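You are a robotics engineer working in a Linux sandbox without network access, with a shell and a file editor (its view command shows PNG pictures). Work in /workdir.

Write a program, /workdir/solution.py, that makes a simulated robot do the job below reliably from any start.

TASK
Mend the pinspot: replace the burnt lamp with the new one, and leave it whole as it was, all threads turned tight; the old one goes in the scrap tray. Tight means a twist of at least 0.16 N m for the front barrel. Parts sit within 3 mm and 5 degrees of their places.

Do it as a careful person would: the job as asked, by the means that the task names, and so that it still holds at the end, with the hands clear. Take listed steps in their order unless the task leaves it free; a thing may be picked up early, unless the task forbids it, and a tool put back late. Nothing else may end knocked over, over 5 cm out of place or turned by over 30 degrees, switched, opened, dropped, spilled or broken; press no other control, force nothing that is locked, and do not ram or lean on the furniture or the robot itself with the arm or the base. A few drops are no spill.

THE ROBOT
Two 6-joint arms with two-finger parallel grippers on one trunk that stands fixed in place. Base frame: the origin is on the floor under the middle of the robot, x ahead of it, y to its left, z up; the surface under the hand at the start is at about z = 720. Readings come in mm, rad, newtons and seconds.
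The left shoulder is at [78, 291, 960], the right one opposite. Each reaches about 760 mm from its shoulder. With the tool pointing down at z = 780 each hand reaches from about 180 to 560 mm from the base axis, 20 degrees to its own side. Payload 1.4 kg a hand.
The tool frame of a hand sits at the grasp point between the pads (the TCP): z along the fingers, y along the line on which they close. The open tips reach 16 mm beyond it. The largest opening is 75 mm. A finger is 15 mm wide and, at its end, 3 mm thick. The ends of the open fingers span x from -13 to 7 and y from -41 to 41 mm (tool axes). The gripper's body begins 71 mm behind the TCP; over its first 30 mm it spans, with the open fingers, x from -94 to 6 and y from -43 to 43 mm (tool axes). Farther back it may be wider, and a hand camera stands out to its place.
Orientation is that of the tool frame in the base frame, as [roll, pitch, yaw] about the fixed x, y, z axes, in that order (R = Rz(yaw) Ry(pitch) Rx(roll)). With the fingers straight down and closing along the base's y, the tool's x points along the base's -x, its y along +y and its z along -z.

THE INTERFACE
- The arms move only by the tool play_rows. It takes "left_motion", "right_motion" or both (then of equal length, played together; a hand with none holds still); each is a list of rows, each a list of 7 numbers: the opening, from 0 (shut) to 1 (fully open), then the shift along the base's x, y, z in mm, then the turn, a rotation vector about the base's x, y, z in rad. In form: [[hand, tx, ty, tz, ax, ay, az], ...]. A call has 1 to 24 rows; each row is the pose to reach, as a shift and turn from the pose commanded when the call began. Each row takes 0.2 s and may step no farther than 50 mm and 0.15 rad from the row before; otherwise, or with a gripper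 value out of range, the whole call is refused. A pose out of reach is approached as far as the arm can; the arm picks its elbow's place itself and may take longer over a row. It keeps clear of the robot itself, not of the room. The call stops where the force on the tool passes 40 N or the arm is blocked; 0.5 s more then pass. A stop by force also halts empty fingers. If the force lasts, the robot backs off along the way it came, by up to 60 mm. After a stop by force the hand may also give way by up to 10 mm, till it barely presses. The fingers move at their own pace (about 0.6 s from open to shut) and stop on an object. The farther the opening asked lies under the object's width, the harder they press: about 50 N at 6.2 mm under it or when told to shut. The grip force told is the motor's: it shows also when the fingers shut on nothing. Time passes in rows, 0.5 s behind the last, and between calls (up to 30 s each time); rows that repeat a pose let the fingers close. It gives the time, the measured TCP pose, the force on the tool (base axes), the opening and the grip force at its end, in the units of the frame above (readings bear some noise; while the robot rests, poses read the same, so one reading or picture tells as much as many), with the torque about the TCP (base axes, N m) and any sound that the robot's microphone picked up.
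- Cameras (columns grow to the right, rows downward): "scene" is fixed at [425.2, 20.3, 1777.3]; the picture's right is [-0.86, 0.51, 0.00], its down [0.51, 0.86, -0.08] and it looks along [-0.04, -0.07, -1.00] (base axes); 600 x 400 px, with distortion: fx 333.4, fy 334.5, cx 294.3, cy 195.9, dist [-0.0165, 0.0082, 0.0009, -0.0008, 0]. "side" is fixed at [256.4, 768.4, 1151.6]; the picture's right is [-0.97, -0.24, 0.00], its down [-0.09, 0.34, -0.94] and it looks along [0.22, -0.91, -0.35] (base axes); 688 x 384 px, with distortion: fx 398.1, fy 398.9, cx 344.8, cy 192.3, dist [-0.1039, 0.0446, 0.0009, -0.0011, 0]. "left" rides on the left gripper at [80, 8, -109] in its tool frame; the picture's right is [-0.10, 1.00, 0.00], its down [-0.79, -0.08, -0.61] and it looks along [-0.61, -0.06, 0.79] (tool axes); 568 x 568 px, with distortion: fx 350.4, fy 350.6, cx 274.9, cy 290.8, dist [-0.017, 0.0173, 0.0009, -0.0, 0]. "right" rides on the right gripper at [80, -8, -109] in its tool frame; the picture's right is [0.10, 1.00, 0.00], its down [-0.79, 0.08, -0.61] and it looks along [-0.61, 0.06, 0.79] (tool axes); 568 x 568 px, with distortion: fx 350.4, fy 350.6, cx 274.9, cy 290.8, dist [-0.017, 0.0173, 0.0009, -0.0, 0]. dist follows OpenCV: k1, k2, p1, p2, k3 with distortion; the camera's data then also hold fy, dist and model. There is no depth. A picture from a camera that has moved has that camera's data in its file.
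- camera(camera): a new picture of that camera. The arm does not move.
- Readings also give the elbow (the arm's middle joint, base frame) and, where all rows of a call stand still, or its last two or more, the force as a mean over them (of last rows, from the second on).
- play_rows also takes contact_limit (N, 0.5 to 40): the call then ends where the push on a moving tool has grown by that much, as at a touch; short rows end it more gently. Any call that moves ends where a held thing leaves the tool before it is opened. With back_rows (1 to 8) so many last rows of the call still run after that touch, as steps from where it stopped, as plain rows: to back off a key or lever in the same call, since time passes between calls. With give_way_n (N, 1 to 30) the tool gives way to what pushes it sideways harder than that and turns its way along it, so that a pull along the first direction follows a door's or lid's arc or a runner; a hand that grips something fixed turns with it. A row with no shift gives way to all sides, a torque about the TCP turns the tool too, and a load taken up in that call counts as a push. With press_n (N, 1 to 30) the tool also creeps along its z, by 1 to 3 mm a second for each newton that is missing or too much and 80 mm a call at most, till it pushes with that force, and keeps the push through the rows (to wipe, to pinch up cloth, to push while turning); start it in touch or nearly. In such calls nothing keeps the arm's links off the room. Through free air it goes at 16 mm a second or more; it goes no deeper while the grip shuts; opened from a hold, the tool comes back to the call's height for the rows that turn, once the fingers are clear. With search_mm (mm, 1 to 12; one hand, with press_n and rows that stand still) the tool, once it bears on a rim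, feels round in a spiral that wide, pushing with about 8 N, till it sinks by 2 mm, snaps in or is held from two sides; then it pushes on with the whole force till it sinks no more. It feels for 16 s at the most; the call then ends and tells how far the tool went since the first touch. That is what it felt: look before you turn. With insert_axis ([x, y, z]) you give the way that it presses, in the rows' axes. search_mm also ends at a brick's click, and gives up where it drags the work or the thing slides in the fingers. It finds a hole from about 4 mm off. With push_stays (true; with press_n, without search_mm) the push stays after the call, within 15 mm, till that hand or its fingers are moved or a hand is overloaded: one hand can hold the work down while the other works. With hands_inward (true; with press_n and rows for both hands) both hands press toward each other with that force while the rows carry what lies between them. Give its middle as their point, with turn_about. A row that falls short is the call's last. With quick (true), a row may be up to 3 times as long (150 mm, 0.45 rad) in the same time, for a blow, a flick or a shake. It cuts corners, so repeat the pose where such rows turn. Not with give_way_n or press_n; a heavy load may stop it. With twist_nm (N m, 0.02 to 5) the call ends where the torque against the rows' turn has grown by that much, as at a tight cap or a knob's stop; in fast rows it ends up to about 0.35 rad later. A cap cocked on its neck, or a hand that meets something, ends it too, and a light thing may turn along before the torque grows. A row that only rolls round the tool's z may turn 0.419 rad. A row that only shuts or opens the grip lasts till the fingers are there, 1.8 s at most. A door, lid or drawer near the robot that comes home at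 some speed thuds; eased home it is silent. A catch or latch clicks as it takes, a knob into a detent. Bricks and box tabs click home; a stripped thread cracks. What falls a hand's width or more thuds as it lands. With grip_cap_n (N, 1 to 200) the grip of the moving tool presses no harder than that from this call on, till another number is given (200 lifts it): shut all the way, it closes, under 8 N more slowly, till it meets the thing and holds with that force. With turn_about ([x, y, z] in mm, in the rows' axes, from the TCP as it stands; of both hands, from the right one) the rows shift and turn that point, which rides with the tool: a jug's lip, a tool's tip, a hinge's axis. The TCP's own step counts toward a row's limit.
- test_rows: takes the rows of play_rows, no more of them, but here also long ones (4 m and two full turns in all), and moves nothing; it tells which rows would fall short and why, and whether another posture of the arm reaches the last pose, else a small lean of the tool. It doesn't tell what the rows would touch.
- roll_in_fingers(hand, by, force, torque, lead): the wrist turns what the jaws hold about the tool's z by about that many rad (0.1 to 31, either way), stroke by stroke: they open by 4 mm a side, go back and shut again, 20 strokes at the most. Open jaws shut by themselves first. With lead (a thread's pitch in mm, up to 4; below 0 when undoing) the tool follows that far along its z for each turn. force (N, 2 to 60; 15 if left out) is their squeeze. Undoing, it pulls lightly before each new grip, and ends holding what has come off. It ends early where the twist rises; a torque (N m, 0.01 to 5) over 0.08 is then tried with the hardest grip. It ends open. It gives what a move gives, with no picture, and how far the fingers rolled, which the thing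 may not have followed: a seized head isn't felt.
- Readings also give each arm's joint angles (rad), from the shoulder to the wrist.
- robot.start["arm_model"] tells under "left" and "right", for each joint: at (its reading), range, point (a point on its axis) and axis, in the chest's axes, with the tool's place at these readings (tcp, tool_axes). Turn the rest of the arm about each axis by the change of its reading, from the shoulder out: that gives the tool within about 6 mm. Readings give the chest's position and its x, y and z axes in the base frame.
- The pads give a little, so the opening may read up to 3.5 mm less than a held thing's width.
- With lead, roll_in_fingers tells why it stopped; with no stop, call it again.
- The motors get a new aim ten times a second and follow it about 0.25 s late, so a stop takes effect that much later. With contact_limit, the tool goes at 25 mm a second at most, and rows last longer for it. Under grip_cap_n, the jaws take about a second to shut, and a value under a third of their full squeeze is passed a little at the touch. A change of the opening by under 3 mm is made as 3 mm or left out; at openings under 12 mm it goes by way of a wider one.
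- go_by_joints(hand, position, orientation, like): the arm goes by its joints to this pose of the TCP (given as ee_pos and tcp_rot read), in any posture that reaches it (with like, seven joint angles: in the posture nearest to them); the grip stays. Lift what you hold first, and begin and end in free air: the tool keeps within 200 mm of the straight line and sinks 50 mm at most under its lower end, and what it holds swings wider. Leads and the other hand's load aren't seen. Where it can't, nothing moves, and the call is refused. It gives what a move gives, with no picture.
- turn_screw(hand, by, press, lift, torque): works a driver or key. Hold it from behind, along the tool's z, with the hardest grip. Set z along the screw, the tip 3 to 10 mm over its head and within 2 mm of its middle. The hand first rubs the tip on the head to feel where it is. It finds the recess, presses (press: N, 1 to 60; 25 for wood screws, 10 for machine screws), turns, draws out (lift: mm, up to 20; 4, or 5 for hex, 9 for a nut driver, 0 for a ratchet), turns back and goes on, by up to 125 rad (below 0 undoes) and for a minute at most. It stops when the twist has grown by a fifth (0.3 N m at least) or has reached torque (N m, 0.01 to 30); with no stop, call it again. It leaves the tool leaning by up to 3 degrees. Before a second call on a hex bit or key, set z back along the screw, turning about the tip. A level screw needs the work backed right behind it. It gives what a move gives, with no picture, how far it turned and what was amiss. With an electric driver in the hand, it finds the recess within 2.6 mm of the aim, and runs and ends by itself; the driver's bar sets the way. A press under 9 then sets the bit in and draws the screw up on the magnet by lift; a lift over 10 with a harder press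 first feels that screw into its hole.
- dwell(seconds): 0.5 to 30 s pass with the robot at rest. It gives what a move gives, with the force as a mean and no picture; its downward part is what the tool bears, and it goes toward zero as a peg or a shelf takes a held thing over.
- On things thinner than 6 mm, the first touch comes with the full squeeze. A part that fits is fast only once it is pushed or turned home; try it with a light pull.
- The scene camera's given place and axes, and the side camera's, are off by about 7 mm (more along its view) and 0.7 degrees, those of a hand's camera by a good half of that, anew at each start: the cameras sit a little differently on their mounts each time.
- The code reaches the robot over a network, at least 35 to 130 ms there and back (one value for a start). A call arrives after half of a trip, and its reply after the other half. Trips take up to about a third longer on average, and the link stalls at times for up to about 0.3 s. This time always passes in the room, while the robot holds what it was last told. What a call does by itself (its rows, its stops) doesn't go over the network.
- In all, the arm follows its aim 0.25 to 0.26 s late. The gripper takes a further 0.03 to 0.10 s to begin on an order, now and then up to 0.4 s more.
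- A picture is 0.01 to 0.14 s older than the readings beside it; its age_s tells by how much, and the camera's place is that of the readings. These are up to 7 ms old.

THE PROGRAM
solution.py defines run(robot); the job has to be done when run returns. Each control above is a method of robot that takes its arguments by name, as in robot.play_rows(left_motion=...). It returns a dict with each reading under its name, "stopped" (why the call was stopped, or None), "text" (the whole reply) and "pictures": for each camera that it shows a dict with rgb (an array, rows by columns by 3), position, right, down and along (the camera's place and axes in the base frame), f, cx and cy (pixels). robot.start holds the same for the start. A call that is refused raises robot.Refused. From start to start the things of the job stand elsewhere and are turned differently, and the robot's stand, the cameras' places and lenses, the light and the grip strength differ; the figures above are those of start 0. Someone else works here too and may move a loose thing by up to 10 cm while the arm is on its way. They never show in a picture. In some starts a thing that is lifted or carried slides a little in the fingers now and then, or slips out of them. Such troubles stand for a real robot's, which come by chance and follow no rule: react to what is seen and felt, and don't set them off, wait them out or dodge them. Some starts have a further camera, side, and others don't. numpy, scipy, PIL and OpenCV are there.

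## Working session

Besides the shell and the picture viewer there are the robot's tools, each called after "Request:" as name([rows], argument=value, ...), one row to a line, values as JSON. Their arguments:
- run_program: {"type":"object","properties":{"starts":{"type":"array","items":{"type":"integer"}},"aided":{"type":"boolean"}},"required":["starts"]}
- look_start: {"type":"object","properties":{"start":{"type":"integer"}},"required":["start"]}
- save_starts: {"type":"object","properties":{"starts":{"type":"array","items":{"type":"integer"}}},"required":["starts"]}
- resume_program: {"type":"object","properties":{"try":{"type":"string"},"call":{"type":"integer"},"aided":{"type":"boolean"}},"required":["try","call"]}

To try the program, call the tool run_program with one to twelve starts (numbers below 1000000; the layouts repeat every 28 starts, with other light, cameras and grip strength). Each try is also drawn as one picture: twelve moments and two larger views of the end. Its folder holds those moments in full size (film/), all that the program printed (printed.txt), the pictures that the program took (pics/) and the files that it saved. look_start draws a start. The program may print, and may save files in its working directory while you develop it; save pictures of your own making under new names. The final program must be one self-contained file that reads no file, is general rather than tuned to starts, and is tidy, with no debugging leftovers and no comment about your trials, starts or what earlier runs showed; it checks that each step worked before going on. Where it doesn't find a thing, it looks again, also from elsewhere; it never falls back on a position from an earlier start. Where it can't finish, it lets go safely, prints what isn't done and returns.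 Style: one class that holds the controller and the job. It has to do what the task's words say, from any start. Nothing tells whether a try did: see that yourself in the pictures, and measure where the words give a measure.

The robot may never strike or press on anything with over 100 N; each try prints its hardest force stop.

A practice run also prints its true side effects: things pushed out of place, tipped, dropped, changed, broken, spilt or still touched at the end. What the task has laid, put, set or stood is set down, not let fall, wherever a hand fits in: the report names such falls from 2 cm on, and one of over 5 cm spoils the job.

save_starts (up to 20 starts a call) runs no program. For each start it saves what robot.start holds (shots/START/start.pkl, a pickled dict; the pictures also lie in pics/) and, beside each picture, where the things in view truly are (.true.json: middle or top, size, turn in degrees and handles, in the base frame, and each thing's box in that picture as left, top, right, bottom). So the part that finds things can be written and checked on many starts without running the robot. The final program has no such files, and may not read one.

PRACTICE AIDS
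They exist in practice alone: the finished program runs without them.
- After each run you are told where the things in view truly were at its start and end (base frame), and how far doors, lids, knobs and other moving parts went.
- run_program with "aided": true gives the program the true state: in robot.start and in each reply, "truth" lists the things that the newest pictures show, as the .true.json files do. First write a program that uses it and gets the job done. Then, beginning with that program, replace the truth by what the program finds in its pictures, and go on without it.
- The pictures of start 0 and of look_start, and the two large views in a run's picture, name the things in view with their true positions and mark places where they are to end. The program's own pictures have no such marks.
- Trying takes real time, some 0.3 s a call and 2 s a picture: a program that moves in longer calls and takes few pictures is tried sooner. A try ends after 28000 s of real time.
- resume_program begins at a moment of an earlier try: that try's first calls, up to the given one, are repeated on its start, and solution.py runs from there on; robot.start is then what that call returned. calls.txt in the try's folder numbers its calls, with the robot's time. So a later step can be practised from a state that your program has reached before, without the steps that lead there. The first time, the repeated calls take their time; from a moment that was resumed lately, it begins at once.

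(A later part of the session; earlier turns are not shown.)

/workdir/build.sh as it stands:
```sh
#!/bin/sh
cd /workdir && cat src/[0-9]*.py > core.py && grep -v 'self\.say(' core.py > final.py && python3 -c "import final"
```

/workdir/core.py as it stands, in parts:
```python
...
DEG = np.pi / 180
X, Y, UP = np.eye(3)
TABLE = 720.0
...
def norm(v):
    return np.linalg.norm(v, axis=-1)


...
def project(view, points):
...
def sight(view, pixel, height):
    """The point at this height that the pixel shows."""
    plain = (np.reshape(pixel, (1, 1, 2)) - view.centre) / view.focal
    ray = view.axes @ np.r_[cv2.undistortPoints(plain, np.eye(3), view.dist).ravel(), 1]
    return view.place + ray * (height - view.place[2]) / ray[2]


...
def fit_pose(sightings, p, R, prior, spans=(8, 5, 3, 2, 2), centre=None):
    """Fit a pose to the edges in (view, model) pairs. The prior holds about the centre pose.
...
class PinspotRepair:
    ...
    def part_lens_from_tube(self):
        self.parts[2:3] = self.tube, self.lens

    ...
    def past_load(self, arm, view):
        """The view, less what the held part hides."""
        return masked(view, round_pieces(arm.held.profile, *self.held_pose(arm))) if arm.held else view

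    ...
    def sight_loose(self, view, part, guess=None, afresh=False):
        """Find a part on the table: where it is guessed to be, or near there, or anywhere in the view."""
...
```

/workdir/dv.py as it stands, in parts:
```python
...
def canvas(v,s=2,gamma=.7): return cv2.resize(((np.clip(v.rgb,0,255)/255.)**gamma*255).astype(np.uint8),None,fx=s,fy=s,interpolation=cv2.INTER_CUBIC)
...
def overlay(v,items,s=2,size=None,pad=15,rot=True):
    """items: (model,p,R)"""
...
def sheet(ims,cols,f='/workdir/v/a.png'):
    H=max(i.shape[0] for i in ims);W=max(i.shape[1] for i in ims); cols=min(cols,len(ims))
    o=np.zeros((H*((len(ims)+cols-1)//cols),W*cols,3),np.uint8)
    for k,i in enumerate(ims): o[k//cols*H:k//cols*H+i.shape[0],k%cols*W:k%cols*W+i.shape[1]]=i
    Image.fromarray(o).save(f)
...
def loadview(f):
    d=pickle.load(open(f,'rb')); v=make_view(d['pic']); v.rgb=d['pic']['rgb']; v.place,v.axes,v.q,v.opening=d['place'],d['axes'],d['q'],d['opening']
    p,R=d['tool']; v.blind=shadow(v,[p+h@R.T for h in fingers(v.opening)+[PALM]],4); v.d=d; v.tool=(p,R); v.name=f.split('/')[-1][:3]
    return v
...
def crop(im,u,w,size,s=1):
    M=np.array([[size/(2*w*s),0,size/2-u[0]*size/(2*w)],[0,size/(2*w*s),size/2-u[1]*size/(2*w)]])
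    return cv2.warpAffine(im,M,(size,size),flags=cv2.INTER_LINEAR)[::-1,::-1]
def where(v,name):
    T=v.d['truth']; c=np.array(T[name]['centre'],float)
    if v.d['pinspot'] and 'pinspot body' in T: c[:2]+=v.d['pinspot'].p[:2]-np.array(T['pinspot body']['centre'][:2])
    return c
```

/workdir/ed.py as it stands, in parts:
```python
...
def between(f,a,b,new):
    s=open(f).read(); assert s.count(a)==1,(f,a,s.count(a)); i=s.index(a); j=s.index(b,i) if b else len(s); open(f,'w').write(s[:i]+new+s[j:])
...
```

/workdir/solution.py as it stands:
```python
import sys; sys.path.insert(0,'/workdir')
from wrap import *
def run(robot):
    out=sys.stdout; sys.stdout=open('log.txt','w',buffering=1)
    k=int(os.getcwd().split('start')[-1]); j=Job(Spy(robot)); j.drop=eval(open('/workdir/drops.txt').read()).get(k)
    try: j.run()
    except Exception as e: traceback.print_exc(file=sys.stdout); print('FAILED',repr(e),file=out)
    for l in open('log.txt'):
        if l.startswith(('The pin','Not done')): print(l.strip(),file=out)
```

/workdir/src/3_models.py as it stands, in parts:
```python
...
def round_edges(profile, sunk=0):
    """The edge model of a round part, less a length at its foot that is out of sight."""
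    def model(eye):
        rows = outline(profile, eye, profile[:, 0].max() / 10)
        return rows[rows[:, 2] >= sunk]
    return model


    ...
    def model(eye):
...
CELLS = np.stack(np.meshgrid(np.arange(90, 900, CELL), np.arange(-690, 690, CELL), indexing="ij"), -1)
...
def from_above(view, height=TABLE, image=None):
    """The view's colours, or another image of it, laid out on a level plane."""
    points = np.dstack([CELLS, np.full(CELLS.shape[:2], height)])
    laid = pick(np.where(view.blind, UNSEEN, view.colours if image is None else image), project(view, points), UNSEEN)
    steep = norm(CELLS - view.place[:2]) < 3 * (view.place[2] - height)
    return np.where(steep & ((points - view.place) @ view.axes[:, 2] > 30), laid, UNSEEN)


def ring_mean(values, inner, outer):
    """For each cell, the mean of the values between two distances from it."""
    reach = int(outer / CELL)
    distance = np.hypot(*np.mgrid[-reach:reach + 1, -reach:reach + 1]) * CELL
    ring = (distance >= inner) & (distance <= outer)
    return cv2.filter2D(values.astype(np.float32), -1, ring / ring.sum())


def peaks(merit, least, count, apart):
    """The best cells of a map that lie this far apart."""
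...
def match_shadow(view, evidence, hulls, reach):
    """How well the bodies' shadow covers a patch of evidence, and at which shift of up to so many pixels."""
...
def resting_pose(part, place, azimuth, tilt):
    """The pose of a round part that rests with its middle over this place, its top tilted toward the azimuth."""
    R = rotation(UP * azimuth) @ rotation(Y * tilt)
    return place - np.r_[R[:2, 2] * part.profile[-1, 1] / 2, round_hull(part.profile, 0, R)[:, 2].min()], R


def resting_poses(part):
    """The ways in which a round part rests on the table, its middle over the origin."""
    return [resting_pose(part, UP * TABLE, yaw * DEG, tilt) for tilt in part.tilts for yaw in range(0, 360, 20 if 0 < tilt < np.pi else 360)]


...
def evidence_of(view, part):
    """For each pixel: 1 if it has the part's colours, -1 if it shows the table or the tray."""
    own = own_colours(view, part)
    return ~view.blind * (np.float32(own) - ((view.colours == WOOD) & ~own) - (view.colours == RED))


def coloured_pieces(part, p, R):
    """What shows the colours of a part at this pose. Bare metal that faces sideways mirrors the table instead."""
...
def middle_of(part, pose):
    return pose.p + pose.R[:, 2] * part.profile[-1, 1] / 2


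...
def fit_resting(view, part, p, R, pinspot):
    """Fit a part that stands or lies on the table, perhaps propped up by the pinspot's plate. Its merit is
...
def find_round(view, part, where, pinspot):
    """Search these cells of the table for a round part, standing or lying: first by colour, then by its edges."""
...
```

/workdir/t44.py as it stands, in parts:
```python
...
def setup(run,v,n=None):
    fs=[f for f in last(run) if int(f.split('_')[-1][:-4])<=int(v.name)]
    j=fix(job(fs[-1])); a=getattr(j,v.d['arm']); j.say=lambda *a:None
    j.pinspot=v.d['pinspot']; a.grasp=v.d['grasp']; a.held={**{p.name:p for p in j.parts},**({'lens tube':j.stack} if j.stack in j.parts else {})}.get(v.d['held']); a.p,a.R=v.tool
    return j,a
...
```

```bash
cd /workdir; sed -n 371,730p src/6_job.py
```

```text
        return run[0], run[-1]

    def unscrew(self, arm):
        start, end = self.strokes(arm)
        self.tight = False
        for turned in np.arange(end - start, 11 * np.pi, end - start):
            self.stroke(arm, start, end, 4)
            if turned > 4 * np.pi and self.comes_up(arm):
                return
        raise RuntimeError("the front barrel does not come off")

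    def tighten(self, arm):
        """Twist the barrel on by degrees. Does it hold against three times the twist that counts as tight?"""
        self.set_jaws(arm, 0, 40)
        start, height = self.azimuth(arm), self.foot_height(arm)
        for step in range(7):
            self.sweep(arm, start - step * 1.2 * DEG, start - (step + 1) * 1.2 * DEG, height, hold=3)
            self.say('  tighten', round((start - self.azimuth(arm)) / DEG, 1), arm.torque * 100, arm.opening)
            if arm.torque[2] > 3 * TIGHT:
                return True
        return False

    def screw_on(self, arm):
        self.take(arm, self.barrel)
        end, start = self.strokes(arm)
        for _ in np.arange(0, 11 * np.pi, start - end):
            self.stroke(arm, start, end, -6, twist_nm=.25)
            self.say('  stroke', arm.force, arm.torque * 100, arm.opening, self.reply['stopped'])
            if self.reply["stopped"] and self.tighten(arm):
                self.let_go(arm)
                self.tight = True
                return
        raise RuntimeError("the front barrel does not come tight")

    def hold_down(self, arm, other):
        """Press on the pinspot's plate with shut fingers. The hand lies on its side, to leave the other one room."""
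        high, beside = self.heights(), other.p + hand_points(other.opening) @ other.R.T
        for tip, lean, turn in product(([-32, 34, 13], [-38, 42, 13]), (45, 38, 52, 32), (-60, -50, -70, -40, -80)):
            R = self.pinspot.R @ leaning(turn * DEG, lean * DEG) @ rotation(UP * np.pi / 2)
            p = self.pinspot.p + self.pinspot.R @ tip - R @ [-1.5, 0, 16]
            before = p - R[:, 2] * 60 + UP * 25
            if posture(arm, p, R, margin=.1) is not None and self.room(arm, [(p + UP * 4, R)], high, 0, 3) > 0 \
                    and norm(beside[:, None] - p - hand_points(0) @ R.T).min() > 22 and self.route(arm, before, R, high):
                break
        else:
            raise RuntimeError(f"the {arm.name} hand finds no room to hold the pinspot down")
        arm.jaws = 0
        self.travel(arm, before, R)
        self.move(arm, p + UP * 8, R, 10)
        self.settle(arm, p + UP * 8, R, 1.5, 2)
        self.move(arm, p - UP * 3, R, 5)
        for force in (3, 6, 9, 11):
            self.push(arm, -force)
        self.say('  hold', tip, turn, lean, arm.p - p, arm.force)
        if arm.force[2] < 6 or abs(arm.p[2] - p[2]) > 10:
            raise RuntimeError(f"the {arm.name} hand does not bear on the pinspot's plate")

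    def withdraw(self, arm):
        """Ease off, and draw the hand back from what it was at."""
        self.relax(arm)
        self.move(arm, arm.p - arm.R[:, 2] * 45 + UP * 25, pace=12)

    def unplug(self, arm):
        """Pull the lamp out of its socket while the other hand holds the pinspot down."""
        self.hold_down(self.left, arm)
        before = self.foot_height(arm)
        for force in np.arange(4, 30, 2.5):
            if self.foot_height(arm) > before + 8 or not self.push(arm, force):
                break
            self.say('  unplug', force, round(self.foot_height(arm) - before, 1), arm.force, arm.opening)
            self.check_hold(arm)
        if self.foot_height(arm) < before + 8 or arm.force[2] < -10:
            self.relax(arm)
            raise RuntimeError("the burnt lamp does not come out")
        self.withdraw(self.left)

    def plug_in(self, arm):
        """Press the lamp home until it snaps in. If that is not heard, try it with a light pull."""
        self.take(arm, self.lamp)
        for force in np.arange(6, 30, 2.5):
            if self.snapped or not self.push(arm, -force):
                break
            self.say('  plug', force, round(self.foot_height(arm), 1), arm.force, arm.opening, self.snapped)
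        if not self.snapped and self.comes_up(arm):
            self.lamp.arm = arm
            self.fitted.pop()
            raise RuntimeError("the new lamp does not snap in")
        self.plugged = True
        self.let_go(arm)

    def lift_off(self, arm):
        """Draw the held part straight up until its foot is seen to clear what stands on the pinspot."""
        clear = self.entry() + 22
        run = self.azimuths(arm, ((arm.held.seat, 0), (clear + 25, 0))) or [self.radial(arm, self.pinspot.p)]
        start, height = self.azimuth(arm), self.foot_height(arm) + 4
        end = np.clip(start, run[0], run[-1])
        arm.goal = arm.q
        self.sweep(arm, start, end, height, 4)
        for _ in range(3):
            arm.goal = arm.q
            self.move(arm, *self.on_axis(arm, max(clear, self.foot_height(arm)) + 4, end), 8)
            self.sight_grasp(arm, self.look(arm))
            self.say('  lifted', round(self.foot_height(arm) - self.entry(), 1))
            if self.foot_height(arm) > clear - 6:
                return
        raise RuntimeError(f"the {arm.held.name} does not come clear")

    def entry(self):
        """The height of the pinspot as it stands."""
        return max([SOCKET_TOP] + [part.seat + part.profile[-1, 1] for part in self.fitted])

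    def line_up(self, arm, doubt):
        """Look how the held part and the pinspot truly stand."""
        view = self.look(arm)
        if arm.held is self.lamp:  # its swing between the pads shows only from the side
            self.sight_pinspot(arm, view)
            seen = self.sight_grasp(arm, view, self.side_view(arm), self.entry() + 2 - self.foot_height(arm))
        elif arm.held in (self.barrel, self.lens):  # they go by the top of what is there
            seen, below = self.sight_grasp(arm, view), self.stack if arm.held is self.barrel else self.tube
            fit = self.sight_seated(self.past_load(arm, view), below, doubt, doubt / 5)
            self.say('  below', round(fit.score, 2), round(fit.rise, 1))
            if fit.score < .45:
                raise RuntimeError(f"the {below.name} is not where it was")
            self.pinspot.p = fit.p - self.pinspot.R[:, 2] * below.seat
        else:
            seen = self.sight_grasp(arm, view)
            self.sight_pinspot(arm, view)
        if not seen or arm.regrip and self.foot_height(arm) > self.entry() - 4:
            raise RuntimeError(f"the {arm.held.name} no longer sits well in the fingers")
        self.say('  line up', self.held_pose(arm)[0] - self.pinspot.p, 'pin', round(self.pinspot.score, 2), self.pinspot.count, self.pinspot.p, self.pinspot.R[:2, 2] / DEG)

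    def off_axis(self, arm, height=0):
        """The way from the pinspot's axis to the held part's foot, or to a point this far up the part."""
        p, R = self.held_pose(arm)
        way, up = p + R[:, 2] * height - self.pinspot.p, self.pinspot.R[:, 2]
        return way - up * (way @ up)

    def is_down(self, arm):
        return self.foot_height(arm) < arm.held.seat + arm.held.proud and norm(self.off_axis(arm, arm.held.waist / 2)) < 5

    def is_home(self, arm):
        """Is the held part down in its place? The lamp may have snapped in, or swung in the fingers on its way."""
        if arm.held is not self.lamp or self.foot_height(arm) > self.entry() - 4:
            return self.is_down(arm)
        if not self.snapped:
            self.relax(arm)
            self.line_up(arm, 1)
        return self.snapped or self.is_down(arm) or not self.comes_up(arm)

    def lower(self, arm, height, azimuth, aside=0, cant=0, step=6):
        """Lower the held part's foot to this height by steps, keeping it on its line, until it bears on something."""
        aim = (self.held_pose(arm, true_pose(arm, arm.goal))[0] - self.pinspot.p) @ self.pinspot.R[:, 2]
        now, drift, waits = self.foot_height(arm), np.zeros(3), 0
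        while now > height:
            waiting = 0 < now - self.entry() < 8 and norm(drift) > 1 and waits < 3
            before, aim, waits = now, aim - (1 if waiting else step), waits + waiting
            self.move(arm, *self.on_axis(arm, aim, azimuth, aside + arm.lead, cant), 4 + step / 4)
            self.check_hold(arm)
            now = self.foot_height(arm)
            drift = self.off_axis(arm) - aside
            arm.lead = np.clip(arm.lead - .6 * drift, -5, 5)
            self.say('    lower', round(now - self.entry(), 1), 'lag', round(now - aim, 1), 'drift', (drift @ rotation(UP * azimuth))[:2], arm.force)
            if norm(drift) > 6 and now < self.entry() or before - now < 1.5 and (now - aim > 20 or arm.force[2] > 2 and now < self.entry() + 3):
                return False
        return True

    def enter(self, arm):
        """Lower the held part into its place. It starts canted, so that its rim guides it like a chamfer."""
        part, entry = arm.held, self.entry()
        runs = {sense: self.azimuths(arm, ((part.seat - 8, 0), (entry + 32, 0), (entry + 9, sense * part.cant * DEG))) for sense in (1, -1)}
        sense = max(runs, key=lambda sense: min(len(runs[sense]), 8))
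        if not runs[sense]:
            raise RuntimeError(f"the {arm.name} arm does not reach the pinspot")
        azimuth, cant = runs[sense][len(runs[sense]) // 2], sense * part.cant * DEG
        self.travel(arm, *self.on_axis(arm, entry + 32, azimuth))
        if part is self.lamp:
            self.look_at(self.other(arm), self.pinspot.p + UP * 85, 290, azimuth + arm.side * 80 * DEG, (35, 45, 25))
        self.line_up(arm, 5)
        for short, side in ((1, 0), (1.5, 0), (1.2, 1.2), (1.2, -1.2), (.5, 0), (2, 0)):
            arm.goal = arm.q
            self.move(arm, *self.on_axis(arm, entry + 18, azimuth), 8)
            self.line_up(arm, 1)
            across = cross(UP, level(azimuth)) * side
            aside = across - level(azimuth) * sense * short * part.short
            self.settle(arm, *self.on_axis(arm, entry + 15, azimuth, aside, cant), 1.5, 3)
            arm.goal, arm.lead = arm.q, np.zeros(3)
            if self.lower(arm, entry - part.dip, azimuth, aside, cant, 5):
                self.lower(arm, entry - part.dip - 5, azimuth, across, cant / 2)
                if self.lower(arm, part.seat + part.proud + 12, azimuth, step=10):
                    self.lower(arm, part.seat - 3, azimuth)
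                if self.foot_height(arm) > part.seat + part.proud - 2:
                    self.rock(arm)
                    self.lower(arm, part.seat - 3, azimuth, step=4)
                if self.is_home(arm):
                    return
            self.relax(arm)
        raise RuntimeError(f"the {part.name} does not go into its place")

    # ------------------------------------------------------------ the job

    def prepare(self, arm):
        """Calibrate the arm and chart its half of the table."""
        self.calibrate_camera(arm)
        self.calibrate_joints(arm)
        for _, view in zip(range(4), self.survey(arm)):
            self.chart(view)
            self.sight_tray(view)
            self.block = find_block(view) or self.block
        arm.calibrated = True
        self.say(arm.name, 'ready', arm.offsets / DEG, self.pinspot.p)

    def remove(self, arm, part):
        self.take(arm, part)
        if part is self.barrel:
            self.unscrew(arm)
        elif part.profile is LAMP:
            self.unplug(arm)
        self.fitted.pop()
        self.lift_off(arm)

    def fetch(self, arm, part):
        """Take a part up from the table."""
        self.take(arm, part)
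        part.pose = None
        self.move(arm, arm.p + UP * 35, pace=10)
        self.check_hold(arm)

    def scrap(self, arm):
        for distance in (300, 380):
            view = self.tray and self.look_at(arm, self.tray.p, distance, self.radial(arm, self.tray.p), (5, 20, 35))
            if view and self.sight_tray(view):
                break
        else:
            if not any(self.sight_tray(view) for view in self.survey(arm)):
                raise RuntimeError("the scrap tray is nowhere in sight")
        radial = self.radial(arm, self.tray.p)
        self.set_down(arm, [(self.tray.p + UP * 4 - level(radial + turn * DEG) * back, radial + turn * DEG, tilt)
                            for tilt in (LAMP_LIES, -LAMP_LIES, np.pi, 60 * DEG, 45 * DEG, 0)
                            for back in (0, 12) for turn in (0, 30, -30, 60, -60, 85, -85)])
        self.laid = True
        self.say('  scrapped', self.burnt.pose and (self.burnt.pose.p, round(self.burnt.pose.merit, 2)), self.scrapped())

    def install(self, arm):
        self.snapped = False
        self.enter(arm)
        self.fitted.append(arm.held)
        self.let_go(arm)

    def advance(self):
        """Do the next thing that the state of the work calls for. Returns False when all is done."""
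        lost = self.lost()
        if not self.left.calibrated:
            self.prepare(self.use(self.left))
        elif lost and lost[0].arm.calibrated:
            self.search(self.use(lost[0].arm), lost[0])
        elif not self.right.calibrated:
            self.prepare(self.use(self.right))
        elif self.burnt in self.fitted:
            if self.right.held:
                self.park(self.use(self.right))
            else:
                self.remove(self.use(self.right), self.fitted[-1])
        elif not self.scrapped():
            if self.right.held:
                self.scrap(self.use(self.right))
            else:
                self.laid = True  # should it have fallen into the tray, one try at laying it down will do
                self.fetch(self.use(self.right), self.burnt)
        elif self.lamp in self.fitted and not self.plugged:
            self.plug_in(self.use(self.left if self.pinspot.p[1] > 0 else self.right))
        elif self.barrel not in self.fitted:
            part = self.parts[1 + len(self.fitted)]
            arm = self.use(part.arm)
            if not arm.held:
                self.fetch(arm, part)
            elif arm.regrip or arm.held is not part:
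                self.park(arm)
            else:
                self.install(arm)
        elif not self.tight:
            self.screw_on(self.use(self.right))
        else:
            self.retire(self.right)
            return False
        return True

    def review_pinspot(self, arm):
        """Look where the pinspot stands now. Returns the view."""
        for turn in (0, .6, -.6, None, 0, .6):
            if turn is None:
                self.pinspot = self.find_pinspot(arm)
                continue
            view = self.look_at(arm, self.pinspot.p + UP * 70, 250 + 40 * bool(arm.held), self.radial(arm, self.pinspot.p) + turn, (25, 40, 10))
            fit = view and (self.fit_pinspot(view, self.pinspot, 12) or self.search_pinspot(view))
            if fit:
                self.pinspot = self.fit_pinspot(view, fit, 6) or fit
                return view
        raise RuntimeError("the pinspot is nowhere in sight")

    def get_clear(self, arm):
        """After a setback, bring the hand into the clear."""
        self.relax(arm)
        if arm.held and arm.opening > 10:
            arm.regrip = True
            near = norm(self.off_axis(arm)) < 25 and self.foot_height(arm) < self.entry() + 10
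            if arm.held in self.fitted or near and (self.is_down(arm) or not self.comes_up(arm)):
                self.fitted += [arm.held] * (arm.held not in self.fitted)
                self.let_go(arm)
            elif near:
                self.lift_off(arm)
            return
        if arm.jaws == 0 and arm.opening > 3:
            self.set_jaws(arm, min(arm.opening + 18, 75))
        arm.held, arm.regrip = None, False
        if self.room(arm, [(arm.p, arm.R)], self.heights()) < 15:
            self.withdraw(arm)

    def recover(self):
        """Get both hands clear, and see how the pinspot stands."""
        for arm in (self.left, self.right):
            if not arm.retired:
                self.get_clear(arm)
        if self.working.calibrated and not self.lost():
            self.review_pinspot(self.use(self.working))

    def give_up(self):
        """Set down what is held, take the hands away, and tell what is left to do."""
        for arm in (self.working, self.left, self.right):
            for step in (self.get_clear, self.park, self.get_clear, self.retire):
                try:
                    if arm.held or step != self.park:
                        step(arm)
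                except Exception as trouble:
                    print(f"Setback: {trouble}.")
        tasks = {"taking the burnt lamp out": self.burnt not in self.fitted, "scrapping it": self.scrapped(),
                 "plugging the new lamp in": self.plugged, "putting tube and lens back": self.plugged and self.parts[-2] in self.fitted,
                 "screwing the front barrel on tight": self.tight}
        print("Not done: " + ", ".join(task for task, done in tasks.items() if not done) + ".")

    def run(self):
        setbacks, upset = 0, False
        for _ in range(80):
            try:
                if upset:
                    self.recover()
                upset = False
                if not self.advance():
                    print("The pinspot is mended.")
                    return
            except Exception as trouble:
                self.say('Traceback' * (type(trouble) is not RuntimeError) and __import__('traceback').format_exc())
                print(f"Setback: {trouble}.")
                setbacks, upset = setbacks + 1, True
                if setbacks > 10:
                    break
        self.give_up()


def run(robot):
    PinspotRepair(robot).run()
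```

```bash
cd /workdir; cat wrap.py; cat res.sh; cat chk.sh; cat ed.py; cat t64.py; cat t65.py; cat t44.py; cat t60.py; cat t61.py; cat dv.py
```

```text
"""dev wrapper: logs truth, keeps checkpoints"""
import sys,time,pickle,os,traceback
sys.path.insert(0,'/workdir')
from core import *
import core
np.set_printoptions(precision=1,suppress=True,linewidth=200)
NAMES={'tube with the lens':['lens tube','amber filter lens'],'filter lens':['amber filter lens']}
class Spy:
    def __init__(s,robot,n=0): s.r=robot; s.start=robot.start; s.Refused=robot.Refused; s.n=n; s.truth={}; s.held=lambda:[]; s.note(robot.start)
    def note(s,o):
        s.last=o
        if 'heard' in o['text']: print('    ',s.n,'heard',o.get('heard'))
        for t in o.get('truth') or []:
            if 'centre' in t:
                old=s.truth.get(t['name'])
                if old and t['name'] not in s.held() and (norm(np.array(t['centre'])-old['centre'])>9 or abs(t['tilt']-old['tilt'])>9): print('     ',s.n,'TRUTH',t['name'],old['centre'],'->',t['centre'],'tilt',t['tilt'])
                s.truth[t['name']]=t
        return o
    def __getattr__(s,name):
        def call(**k):
            o=getattr(s.r,name)(**k); s.n+=1; return s.note(o)
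        return call
def upgrade(s,F):
    for k in('barrel','stack','lamp','burnt','tube','lens'):
        p=s.__dict__.setdefault(k,Record(pose=None,arm=s.right)); keep=dict(pose=p.pose,arm=p.arm,strays=vars(p).get('strays',int(vars(p).get('strayed',0)))); vars(p).update(vars(getattr(F,k))); vars(p).update(keep)
    s.__dict__.setdefault('laid',bool(s.burnt.pose))
    for a in (s.left,s.right): vars(a).setdefault('shunned',[])
    s.bare=np.pad(s.bare,((len(CELLS)-len(s.bare),0),(0,0)))
class Job(PinspotRepair):
    drop=None   # (part attribute, travels to skip, share of the way): practice only, opens the fingers in mid air
    def travel(s,arm,p,R,hold=3):
        if s.drop and arm.held is getattr(s,s.drop[0]):
            if s.drop[1]: s.drop=(s.drop[0],s.drop[1]-1,s.drop[2])
            else:
                arm.goal=arm.q; way=s.route(arm,p,R,s.heights()); P=np.array([true_pose(arm,q)[0] for q in way]); L=np.r_[0,np.cumsum(norm(np.diff(P[:,:2],axis=0)))]
                k=max(2,int(np.searchsorted(L,L[-1]*s.drop[2]))); s.drop=None
                s.follow(arm,way[:k],24); s.say('PRACTICE DROP at',arm.p); s.set_jaws(arm,min(75,arm.opening+14)); s.set_jaws(arm,0,26); s.follow(arm,way[k-1:],24,hold); return
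        super().travel(arm,p,R,hold)
    def say(s,*a): print(f"[{s.robot.n} t{s.reply['clock']:.0f} c{time.process_time():.0f}]",*a,flush=True)
    def tr(s,*names):
        for n in names:
            t=s.robot.truth.get(n)
            if t: s.say('   truth',n,t['centre'],'yaw',t['yaw'],'tilt',t['tilt'])
    def advance(s):
        more=super().advance()
        s.say('state',[p.name for p in s.fitted],'held',[a.held and a.held.name for a in(s.left,s.right)],'scrapped',s.scrapped(),'tight',s.tight)
        s.mark(f'{s.robot.n}'); return more
    def run(s):
        s.robot.held=lambda:[n for a in(s.left,s.right) if a.held for n in NAMES.get(a.held.name,[a.held.name])]
        super().run()
    def mark(s,name):
        d={k:v for k,v in s.__dict__.items() if k not in('robot','reply')}
        pickle.dump((s.robot.n,d),open(f'state_{name}.pkl','wb'))
    def look(s,arm):
        v=super().look(arm); v.n=s.robot.n
        pic=s.robot.last['pictures'][arm.name]; os.makedirs('views',exist_ok=True)
        pickle.dump(dict(pic=pic,place=v.place,axes=v.axes,q=v.q,opening=v.opening,tool=true_pose(arm,v.q),truth=dict(s.robot.truth),arm=arm.name,pinspot=s.pinspot,held=arm.held and arm.held.name,grasp=arm.grasp),open(f'views/{v.n:03d}.pkl','wb'))
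        return v
    @classmethod
    def resume(cls,robot,f):
        n,d=pickle.load(open('/workdir/runs/'+f,'rb')); s=cls.__new__(cls); s.__dict__.update(d); s.robot=Spy(robot,n)
        class R0: start=pickle.load(open('/workdir/shots/4/start.pkl','rb'))
        F=PinspotRepair(R0)
        upgrade(s,F)
        for k,v in vars(F).items(): s.__dict__.setdefault(k,v)
        for a in(s.left,s.right):
            for k,v in vars(F.left).items(): vars(a).setdefault(k,v)
        s.read(robot.start); return s
#!/bin/sh
# res.sh RUN CALL 'stop condition' ['prelude']
cat > /workdir/solution.py <<EOT
import sys; sys.path.insert(0,'/workdir')
from wrap import *
class J(Job):
    def advance(s):
        return super().advance() and not ($3)
def run(robot):
    out=sys.stdout; sys.stdout=open('log.txt','w',buffering=1)
    try:
        s=J.resume(robot,'$1/state_$2.pkl')
        $4
        s.run()
    except Exception as e: traceback.print_exc(file=sys.stdout); print('FAILED',repr(e),file=out)
EOT
#!/bin/sh
# chk.sh RUNNO
for r in /workdir/runs/$1_start*; do echo "== ${r##*_start}: line-ups $(grep -E 'line up|state' $r/log.txt | awk '/line up/{n++} /state/{if(n)printf "%d ",n; n=0}')"; grep -E "Setback|TRUTH|Traceback|Error|thud|crack" $r/log.txt | uniq -c | head -${2:-6} | cut -c1-200; done
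def sub(f,a,b):
    s=open(f).read(); assert s.count(a)==1,(f,a,s.count(a)); open(f,'w').write(s.replace(a,b))
def between(f,a,b,new):
    s=open(f).read(); assert s.count(a)==1,(f,a,s.count(a)); i=s.index(a); j=s.index(b,i) if b else len(s); open(f,'w').write(s[:i]+new+s[j:])
G,V,M,Rb,J='src/1_geometry.py','src/2_vision.py','src/3_models.py','src/5_robot.py','src/6_job.py'
from t44 import *
run='051_start7'; ims=[]
for n in (227,233,235,237,249,253,255,257):
    v=loadview(f'runs/{run}/views/{n}.pkl'); j,a=setup(run,v); c=where(v,'new lamp'); part=j.lamp; high=j.heights(part)
    p,R=resting_pose(part,np.r_[c[:2],720],0,np.pi); ev=evidence_of(v,part)
    m,sh=match_shadow(v,ev,coloured_pieces(part,p,R),12); px=project(v,p); p=p+sight(v,px+sh,p[2])-sight(v,px,p[2])
    f=fit_resting(v,part,p,R,high); col=match_shadow(v,ev,coloured_pieces(part,f.p,f.R),0)[0]
    laid=from_above(v,TABLE+23,ev); mp=ring_mean(laid,0,17)-ring_mean(laid,.7*46.7,.7*46.7+12); near=norm(CELLS-c[:2])<30
    print(n,'match',round(m,2),'edges',round(f.score,2),f.count,'col',round(col,2),'peak',mp[near].max().round(2),[ (CELLS[i].tolist(),mp[i].round(2).item()) for i in peaks(cv2.dilate(np.uint8(j.bare),disc(21))*(high<10)*mp,.35,3,46)])
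    w=350*45/norm(c-v.place); ims+=[overlay(v,[(round_edges(LAMP),f.p,f.R)],s=4,size=150,pad=10),crop(PAL[v.colours*~v.blind],project(v,c),w,150)]
sheet(ims,8)
from t44 import *
import sys
from multiprocessing import Pool
N={'lamp':'new lamp','barrel':'front barrel','tube':'lens tube','lens':'amber filter lens','stack':'lens tube','burnt':'burnt lamp'}
def one(job_):
    run,f,key=job_; v=loadview(f); 
    try: j,a=setup(run,v)
    except Exception: return None
    part=getattr(j,key); T=v.d['truth'].get(N[key])
    if not T or T['centre'][2]>770 or a.held is part: return None
    if key in('tube','lens') and j.stack in j.parts: j.part_lens_from_tube()
    c=where(v,N[key]); part.pose=None; v=j.past_load(a,v); d=norm(c-v.place)
    vis=d<450 and (c-v.place)@v.axes[:,2]>0 and pick(~v.blind,project(v,c+RING*18),False).all()
    g=j.sight_loose(v,part); ok=bool(g) and norm((middle_of(part,g)-c)[:2])<18
    return run[:3]+':'+run[9:],v.name,vis,ok,g and round(g.merit,2),g and middle_of(part,g)[:2].round().tolist(),g and round(abs(np.arccos(g.R[2,2])/DEG-T['tilt']))
def test(key,sel):
    jobs=[(os.path.basename(r),f,key) for pat,lo,hi in sel for r in sorted(glob.glob('runs/'+pat)) for f in sorted(glob.glob(r+'/views/*.pkl')) if lo<=int(f[-7:-4])<=hi]
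    with Pool(2) as P: R=[r for r in P.map(one,jobs) if r]
    vis=[r for r in R if r[2]]; good=sorted(r[4] for r in R if r[3])
    print(key,'visible',len(vis),'found',sum(r[3] for r in vis),'merits',np.percentile(good,[0,10,50]).round(2) if good else '','wrong tilt',[r[:2] for r in R if r[3] and r[6]>25])
    print('  missed',[r[:2] for r in vis if not r[3]][:14]); print('  ghosts',len([r for r in R if r[4] and not r[3]]),sorted([(float(r[4]),)+r[:2]+(r[5],) for r in R if r[4] and not r[3]])[::-1][:6])
if __name__=='__main__':
    test('lamp',[('051_start7',227,265)])
    test('lamp',[('047_start*',35,40),('051_start*',35,40)])
    test('tube',[('047_start32',190,215),('051_start1',190,220)])
    test('lens',[('047_start32',190,215),('051_start1',190,220)])
    test('barrel',[('036_start13',305,330),('051_start5',170,200),('051_start9',320,345)])
from t41 import *
import glob,os,re
def setup(run,v,n=None):
    fs=[f for f in last(run) if int(f.split('_')[-1][:-4])<=int(v.name)]
    j=fix(job(fs[-1])); a=getattr(j,v.d['arm']); j.say=lambda *a:None
    j.pinspot=v.d['pinspot']; a.grasp=v.d['grasp']; a.held={**{p.name:p for p in j.parts},**({'lens tube':j.stack} if j.stack in j.parts else {})}.get(v.d['held']); a.p,a.R=v.tool
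    return j,a
def cases(runs,name):
    for run in runs:
        log=open(f'runs/{run}/log.txt').read()
        for n in re.findall(r'\[(\d+) t\d+ c\d+\]   line up',log):
            f=f'runs/{run}/views/{int(n):03d}.pkl'
            if os.path.exists(f) and pickle.load(open(f,'rb'))['held']==name: yield run,loadview(f)
RUNS=[os.path.basename(r) for r in sorted(glob.glob('runs/04[24]_start*'))]
if __name__=='__main__':
  for run,v in cases(RUNS,'new lamp'):
    j,a=setup(run,v); j.sight_grasp(a,v); j.sight_pinspot(a,v)
    p,R=j.held_pose(a); T=v.d['truth']; e=(p+R[:,2]*23.35-j.pinspot.p-j.pinspot.R[:,2]*38)-(np.array(T['new lamp']['centre'])-T['pinspot body']['centre'])
    print(run,v.name,'lean',round(j.upright_lean(a)/DEG),'h',round(j.foot_height(a)-75.6),'err',e@rotation(UP*j.azimuth(a)),'tilt',round(np.arccos(R[2,2])/DEG,1),T['new lamp']['tilt'],'pin',j.pinspot.count,round(j.pinspot.score,2))
from dv import *
import sys
ims=[]
for a in sys.argv[2:]:
    run,ns=a.split(':')
    for n in ns.split(','):
        v=loadview(f'runs/{run}/views/{int(n):03d}.pkl'); ims.append(label(cv2.resize(canvas(v,1),(int(sys.argv[1]),)*2,interpolation=cv2.INTER_AREA)[::-1,::-1],run[9:]+':'+n))
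sheet(ims,1200//int(sys.argv[1]))
import pickle,glob,sys
run,name=sys.argv[1:3]; old=None
for f in sorted(glob.glob(f'runs/{run}/views/*.pkl')):
    t=pickle.load(open(f,'rb'))['truth'].get(name)
    if t and (t['centre'],t['tilt'])!=old: print(f[-7:-4],t['centre'],t['tilt'],end=' | '); old=(t['centre'],t['tilt'])
print()
"""dev helpers"""
import pickle,json,glob
from core import *
from PIL import Image
np.set_printoptions(precision=2,suppress=True,linewidth=170)
def canvas(v,s=2,gamma=.7): return cv2.resize(((np.clip(v.rgb,0,255)/255.)**gamma*255).astype(np.uint8),None,fx=s,fy=s,interpolation=cv2.INTER_CUBIC)
def dots(im,us,col=(0,255,0),s=2):
    for u in us:
        if abs(u).max()<5000: cv2.circle(im,(int(round((u[0]+.5)*s-.5)),int(round((u[1]+.5)*s-.5))),1,col,-1)
def overlay(v,items,s=2,size=None,pad=15,rot=True):
    """items: (model,p,R)"""
    im=canvas(v,s); U=[]
    for m,p,R in items:
        P,u,n,k=image_edges(v,m,p,R)
        if not len(u): continue
        d,ok=find_edges(v,u,n,k,2); ok&=abs(d)<1
        dots(im,u[ok],(0,255,0),s); dots(im,u[~ok],(255,0,0),s); U.append(u)
    if U and size:
        U=np.vstack(U); c=(U.min(0)+U.max(0))/2; w=max((U.max(0)-U.min(0)).max()/2+pad,30)
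        M=np.array([[size/(2*w*s),0,size/2-c[0]*size/(2*w)],[0,size/(2*w*s),size/2-c[1]*size/(2*w)]])
        im=cv2.warpAffine(im,M,(size,size),flags=cv2.INTER_AREA)
    elif size: im=cv2.resize(im,(size,size),interpolation=cv2.INTER_AREA)
    return im[::-1,::-1] if rot else im
def sheet(ims,cols,f='/workdir/v/a.png'):
    H=max(i.shape[0] for i in ims);W=max(i.shape[1] for i in ims); cols=min(cols,len(ims))
    o=np.zeros((H*((len(ims)+cols-1)//cols),W*cols,3),np.uint8)
    for k,i in enumerate(ims): o[k//cols*H:k//cols*H+i.shape[0],k%cols*W:k%cols*W+i.shape[1]]=i
    Image.fromarray(o).save(f)
def loadpic(f):
    j=json.load(open(f.replace('.png','.json'))); j['rgb']=np.array(Image.open(f).convert('RGB')); return j

def loadview(f):
    d=pickle.load(open(f,'rb')); v=make_view(d['pic']); v.rgb=d['pic']['rgb']; v.place,v.axes,v.q,v.opening=d['place'],d['axes'],d['q'],d['opening']
    p,R=d['tool']; v.blind=shadow(v,[p+h@R.T for h in fingers(v.opening)+[PALM]],4); v.d=d; v.tool=(p,R); v.name=f.split('/')[-1][:3]
    return v
def views(run): return [loadview(f) for f in sorted(glob.glob(f'/workdir/runs/{run}/views/*.pkl'))]
def label(im,t):
    im=np.ascontiguousarray(im); cv2.putText(im,str(t),(4,16),0,.5,(255,255,0),1,cv2.LINE_AA); return im
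PAL=np.array([[0,0,0],[170,130,70],[50,50,90],[255,255,255],[255,200,0],[255,0,0]],np.uint8)
def crop(im,u,w,size,s=1):
    M=np.array([[size/(2*w*s),0,size/2-u[0]*size/(2*w)],[0,size/(2*w*s),size/2-u[1]*size/(2*w)]])
    return cv2.warpAffine(im,M,(size,size),flags=cv2.INTER_LINEAR)[::-1,::-1]
def where(v,name):
    T=v.d['truth']; c=np.array(T[name]['centre'],float)
    if v.d['pinspot'] and 'pinspot body' in T: c[:2]+=v.d['pinspot'].p[:2]-np.array(T['pinspot body']['centre'][:2])
    return c
```

```bash
cd /workdir; ./build.sh; sed -i 's/fit_resting(v,part,p,R,high)/fit_resting(v,part,p,R,j.pinspot)/' t64.py; python3 t64.py
```

```text
227 match 0.79 edges 0.6 64 col 0.78 peak 0.69 [([435.0, 252.0], 0.7300000190734863), ([387.0, 210.0], 0.6899999976158142), ([663.0, 270.0], 0.6499999761581421)]
233 match 0.7 edges 0.47 50 col 0.73 peak 1.03 [([372.0, -6.0], 1.4800000190734863), ([585.0, 0.0], 1.409999966621399), ([708.0, -549.0], 1.2599999904632568)]
235 match 0.67 edges 0.3 31 col 0.62 peak 0.97 [([585.0, -27.0], 1.4900000095367432), ([282.0, 393.0], 1.3799999952316284), ([450.0, 102.0], 1.2300000190734863)]
237 match 0.68 edges 0.5 50 col 0.68 peak 0.78 [([663.0, 282.0], 1.2100000381469727), ([468.0, 102.0], 1.1399999856948853), ([546.0, 102.0], 1.1299999952316284)]
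249 match 0.67 edges 0.74 68 col 0.67 peak 0.77 [([411.0, 18.0], 1.350000023841858), ([774.0, 351.0], 1.100000023841858), ([675.0, -96.0], 1.0199999809265137)]
253 match 0.9 edges 0.54 58 col 0.92 peak 0.61 [([459.0, 81.0], 1.2599999904632568), ([300.0, 150.0], 1.0199999809265137), ([654.0, 186.0], 1.0)]
255 match 0.88 edges 0.61 66 col 0.92 peak 0.6 [([459.0, 84.0], 1.350000023841858), ([294.0, 168.0], 1.159999966621399), ([300.0, 504.0], 1.0800000429153442)]
257 match 0.9 edges 0.6 64 col 0.92 peak 0.61 [([660.0, 264.0], 1.0800000429153442), ([309.0, 123.0], 0.9300000071525574), ([309.0, 240.0], 0.8100000023841858)]
```

View /workdir/v/a.png

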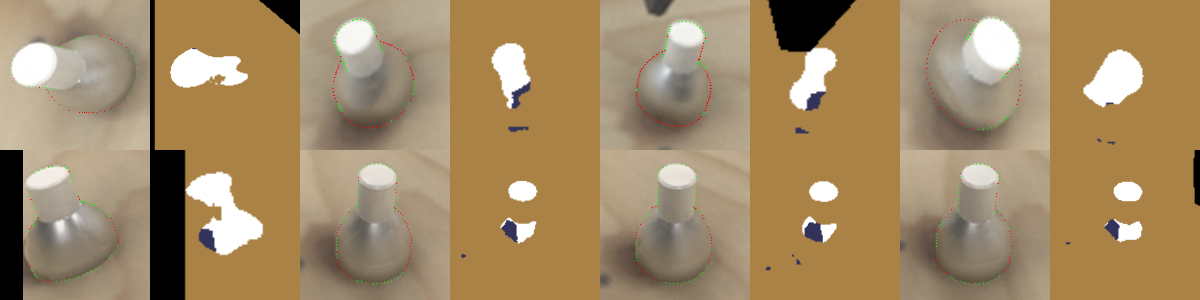

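```bash
cd /workdir; cp -r src src_ctx7; python3 - <<'E'
from ed import *
between(M,'def resting_poses(part):','def own_colours','')
between(M,'def find_round(',None,'''def find_round(view, part, where, pinspot):
    """Search these cells of the table for a round part, standing or lying: first by colour, then by its edges."""
    evidence, found = evidence_of(view, part), []
    for tilt in part.tilts:
        poses = [resting_pose(part, UP * TABLE, yaw * DEG, tilt) for yaw in range(0, 360, 20 if 0 < tilt < np.pi else 360)]
        patches = [np.vstack(coloured_pieces(part, *pose)) for pose in poses]
        extent, height = np.ptp(patches[0], axis=0), patches[0][:, 2].mean()
        laid, size = from_above(view, height, evidence), extent.max()
        for i in peaks(where * (ring_mean(laid, 0, extent[1] / 2) - ring_mean(laid, .7 * size, .7 * size + 12)), .35, 6, .7 * size):
            place, guesses = np.r_[CELLS[i], height], []
            for (p, R), patch in zip(poses, patches):
                p = p + place - patch.mean(0)
                merit, shift = match_shadow(view, evidence, coloured_pieces(part, p, R), int(size / 2 * view.focal[0] / norm(p - view.place)))
                guesses.append((merit, p + sight(view, project(view, place) + shift, height) - place, R))
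            found += [fit_resting(view, part, p, R, pinspot) for merit, p, R in sorted(guesses, key=lambda guess: -guess[0])[:3] if merit > .35]
    return [fit for fit in found if fit.merit > .95]
''')
E
./build.sh; time python3 t65.py
```

```text
lamp visible 8 found 6 merits [1.1 1.2 1.4] wrong tilt []
  missed [('051:7', '235'), ('051:7', '257')]
  ghosts 2 [(1.6, '051:7', '257', [695.0, 276.0]), (1.09, '051:7', '235', [589.0, -27.0])]
lamp visible 38 found 38 merits [1.  1.2 1.5] wrong tilt []
  missed []
  ghosts 1 [(1.06, '047:39', '040', [436.0, 22.0])]
tube visible 13 found 13 merits [1.  1.1 1.4] wrong tilt []
  missed []
  ghosts 1 [(1.02, '051:1', '199', [613.0, 122.0])]
lens visible 15 found 15 merits [1.5 1.6 1.7] wrong tilt [('047:32', '192'), ('047:32', '206'), ('051:1', '211')]
  missed []
  ghosts 0 []
barrel visible 12 found 9 merits [1.1 1.2 1.6] wrong tilt []
  missed [('036:13', '311'), ('051:5', '176'), ('051:5', '194')]
  ghosts 2 [(1.89, '036:13', '311', [276.0, -90.0]), (0.96, '051:9', '335', [157.0, -189.0])]
real	1m2.444s
user	1m55.674s
sys	0m2.921s
```

```bash
cd /workdir; cat > t66.py <<'E'
from t44 import *
import sys
N={'lamp':'new lamp','barrel':'front barrel','tube':'lens tube','lens':'amber filter lens','stack':'lens tube','burnt':'burnt lamp'}
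ims=[]
for arg in sys.argv[1:]:
    run,n,key=arg.split(':'); v=loadview(f'runs/{run}/views/{int(n):03d}.pkl'); j,a=setup(run,v); part=getattr(j,key)
    if key in('tube','lens') and j.stack in j.parts: j.part_lens_from_tube()
    part.pose=None; v=j.past_load(a,v); g=j.sight_loose(v,part); c=where(v,N[key])
    print(arg,'truth',c,v.d['truth'][N[key]]['tilt'],'fit',g and (middle_of(part,g),g.R[:,2],round(g.score,2),g.count,round(g.merit,2)),'dist',g and round(norm(g.p-v.place)))
    it=[(round_edges(part.profile),g.p,g.R)] if g else []
    ims+=[cv2.resize(overlay(v,it,s=1),(300,300),interpolation=cv2.INTER_AREA)]
    u=project(v,middle_of(part,g) if g else c)
    ims+=[overlay(v,it,s=3,size=300,pad=15) if g else crop(canvas(v,1),u,90,300)]
sheet(ims,4)
E
python3 t66.py 051_start7:257:lamp 051_start7:235:lamp 036_start13:311:barrel 051_start5:176:barrel 051_start5:194:barrel
```

```text
051_start7:257:lamp truth [396.4 207.9 744. ] 180 fit (array([694.8, 275.9, 735.5]), array([-0.4,  0.9,  0.3]), 0.86, 32, np.float64(1.6)) dist 456
051_start7:235:lamp truth [397.2 207.5 744. ] 180 fit (array([588.6, -26.9, 732.7]), array([-0.5,  0.8,  0.3]), 0.56, 48, np.float64(1.09)) dist 656
036_start13:311:barrel truth [ 483.1 -181.9  748. ] 90 fit (array([276.2, -90.2, 747.9]), array([-0., -1., -0.]), 0.97, 33, np.float64(1.89)) dist 269
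051_start5:176:barrel truth [ 634.1 -108.9  748. ] 90 fit None dist None
051_start5:194:barrel truth [ 634.1 -108.2  748. ] 90 fit None dist None
```

View /workdir/v/a.png

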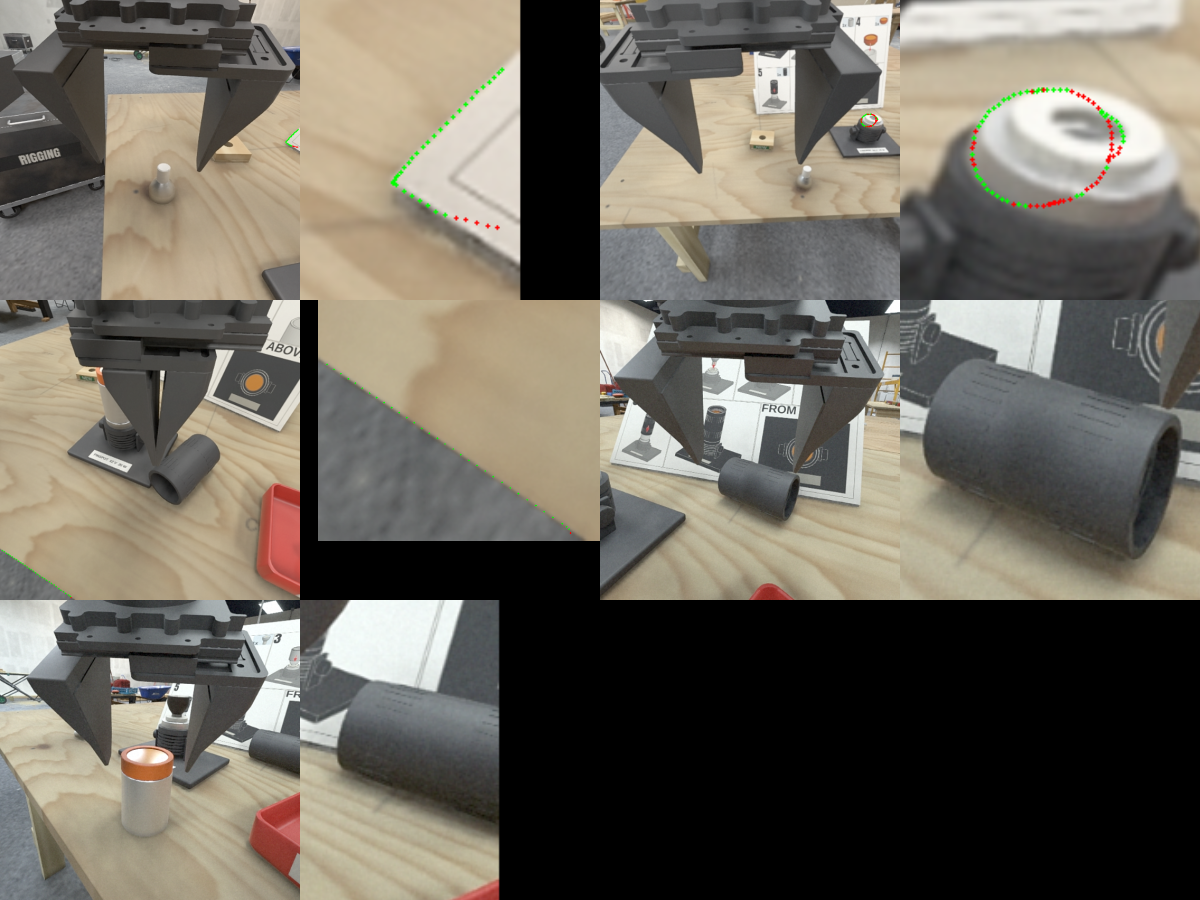

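```bash
cd /workdir; python3 - <<'E'
from ed import *
between(M,'    fit = fit_pose([(view, round_edges(part.profile))], p, R, prior','    return fit\n\n\ndef find_round','''    model = round_edges(part.profile)
    fit = fit_pose([(view, model)], p, R, prior, (9, 6) * bool(prop) + (6, 4, 3, 2, 2))
    edges = min(fit.score, fit.count / .6 / len(model((view.place - fit.p) @ fit.R)))
    colour = match_shadow(view, evidence_of(view, part), coloured_pieces(part, fit.p, fit.R), 0)[0]
    fit.merit = (edges + colour) * (edges > .3 and colour > .3 and -10 < fit.p[2] - p[2] < 10 + prop)
''')
E
./build.sh; time python3 t65.py; grep -n "state\|Setback\|TRUTH" runs/051_start7/log.txt | tail -22 | cut -c1-220; ls runs/051_start7/state* runs/051_start1/state* runs/047_start32/state* runs/051_start9/state* | tr '\n' ' '
```

```text
lamp visible 8 found 7 merits [1.1 1.2 1.4] wrong tilt []
  missed [('051:7', '235')]
  ghosts 1 [(1.09, '051:7', '235', [589.0, -27.0])]
lamp visible 38 found 38 merits [1.  1.2 1.5] wrong tilt []
  missed []
  ghosts 1 [(1.06, '047:39', '040', [436.0, 22.0])]
tube visible 13 found 13 merits [1.  1.1 1.4] wrong tilt []
  missed []
  ghosts 1 [(1.02, '051:1', '199', [613.0, 122.0])]
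lens visible 15 found 15 merits [1.5 1.6 1.7] wrong tilt [('047:32', '192'), ('047:32', '206'), ('051:1', '211')]
  missed []
  ghosts 0 []
barrel visible 12 found 10 merits [1.1 1.1 1.6] wrong tilt []
  missed [('051:5', '176'), ('051:5', '194')]
  ghosts 0 []
2:[33 t63 c9] state ['burnt lamp', 'tube with the lens', 'front barrel'] held [None, None] scrapped False tight False
7:[41 t79 c12] state ['burnt lamp', 'tube with the lens', 'front barrel'] held [None, None] scrapped False tight False
9:[72 t137 c16] state ['burnt lamp', 'tube with the lens', 'front barrel'] held [None, None] scrapped False tight False
26:[159 t327 c18] state ['burnt lamp', 'tube with the lens'] held [None, 'front barrel'] scrapped False tight False
29:[167 t342 c19] state ['burnt lamp', 'tube with the lens'] held [None, None] scrapped False tight False
33:[176 t361 c19] state ['burnt lamp'] held [None, 'tube with the lens'] scrapped False tight False
37:[184 t376 c20] state ['burnt lamp'] held [None, None] scrapped False tight False
49:[212 t440 c21] state [] held [None, 'burnt lamp'] scrapped False tight False
53:[224 t468 c23] state [] held [None, None] scrapped True tight False
54:      226 TRUTH new lamp [495.0, 205.0, 734.0] -> [379.0, 215.0, 744.0] tilt 180
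57:Setback: the new lamp is not where it was.
67:Setback: the new lamp is nowhere in sight.
85:Setback: the new lamp is nowhere in sight.
98:Setback: the new lamp is nowhere in sight.
116:Setback: the new lamp is nowhere in sight.
129:Setback: the new lamp is nowhere in sight.
145:Setback: the new lamp is nowhere in sight.
155:Setback: the new lamp is nowhere in sight.
174:Setback: the new lamp is nowhere in sight.
187:Setback: the new lamp is nowhere in sight.
200:Setback: the new lamp is nowhere in sight.
runs/047_start32/state_162.pkl runs/047_start32/state_171.pkl runs/047_start32/state_180.pkl runs/047_start32/state_188.pkl runs/047_start32/state_33.pkl runs/047_start32/state_37.pkl runs/047_start32/state_68.pkl runs/051_start1/state_163.pkl runs/051_start1/state_171.pkl runs/051_start1/state_183.pkl runs/051_start1/state_205.pkl runs/051_start1/state_211.pkl runs/051_start1/state_217.pkl runs/051_start1/state_240.pkl runs/051_start1/state_252.pkl runs/051_start1/state_292.pkl runs/051_start1/state_301.pkl runs/051_start1/state_308.pkl runs/051_start1/state_33.pkl runs/051_start1/state_335.pkl runs/051_start1/state_348.pkl runs/051_start1/state_355.pkl runs/051_start1/state_363.pkl runs/051_start1/state_37.pkl runs/051_start1/state_68.pkl runs/051_start7/state_159.pkl runs/051_start7/state_167.pkl runs/051_start7/state_176.pkl runs/051_start7/state_184.pkl runs/051_start7/state_212.pkl runs/051_start7/state_224.pkl runs/051_start7/state_33.pkl runs/051_start7/state_41.pkl runs/051_start7/state_72.pkl runs/051_start9/state_165.pkl runs/051_start9/state_173.pkl runs/051_start9/state_185.pkl runs/051_start9/state_194.pkl runs/051_start9/state_221.pkl runs/051_start9/state_237.pkl runs/051_start9/state_245.pkl runs/051_start9/state_255.pkl runs/051_start9/state_264.pkl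 runs/051_start9/state_289.pkl runs/051_start9/state_304.pkl runs/051_start9/state_314.pkl runs/051_start9/state_33.pkl runs/051_start9/state_37.pkl runs/051_start9/state_68.pkl 
real	0m58.206s
user	1m45.893s
sys	0m3.169s
```

```bash
cd /workdir; ./res.sh 051_start7 224 'False'
```

```text
(no output)
```

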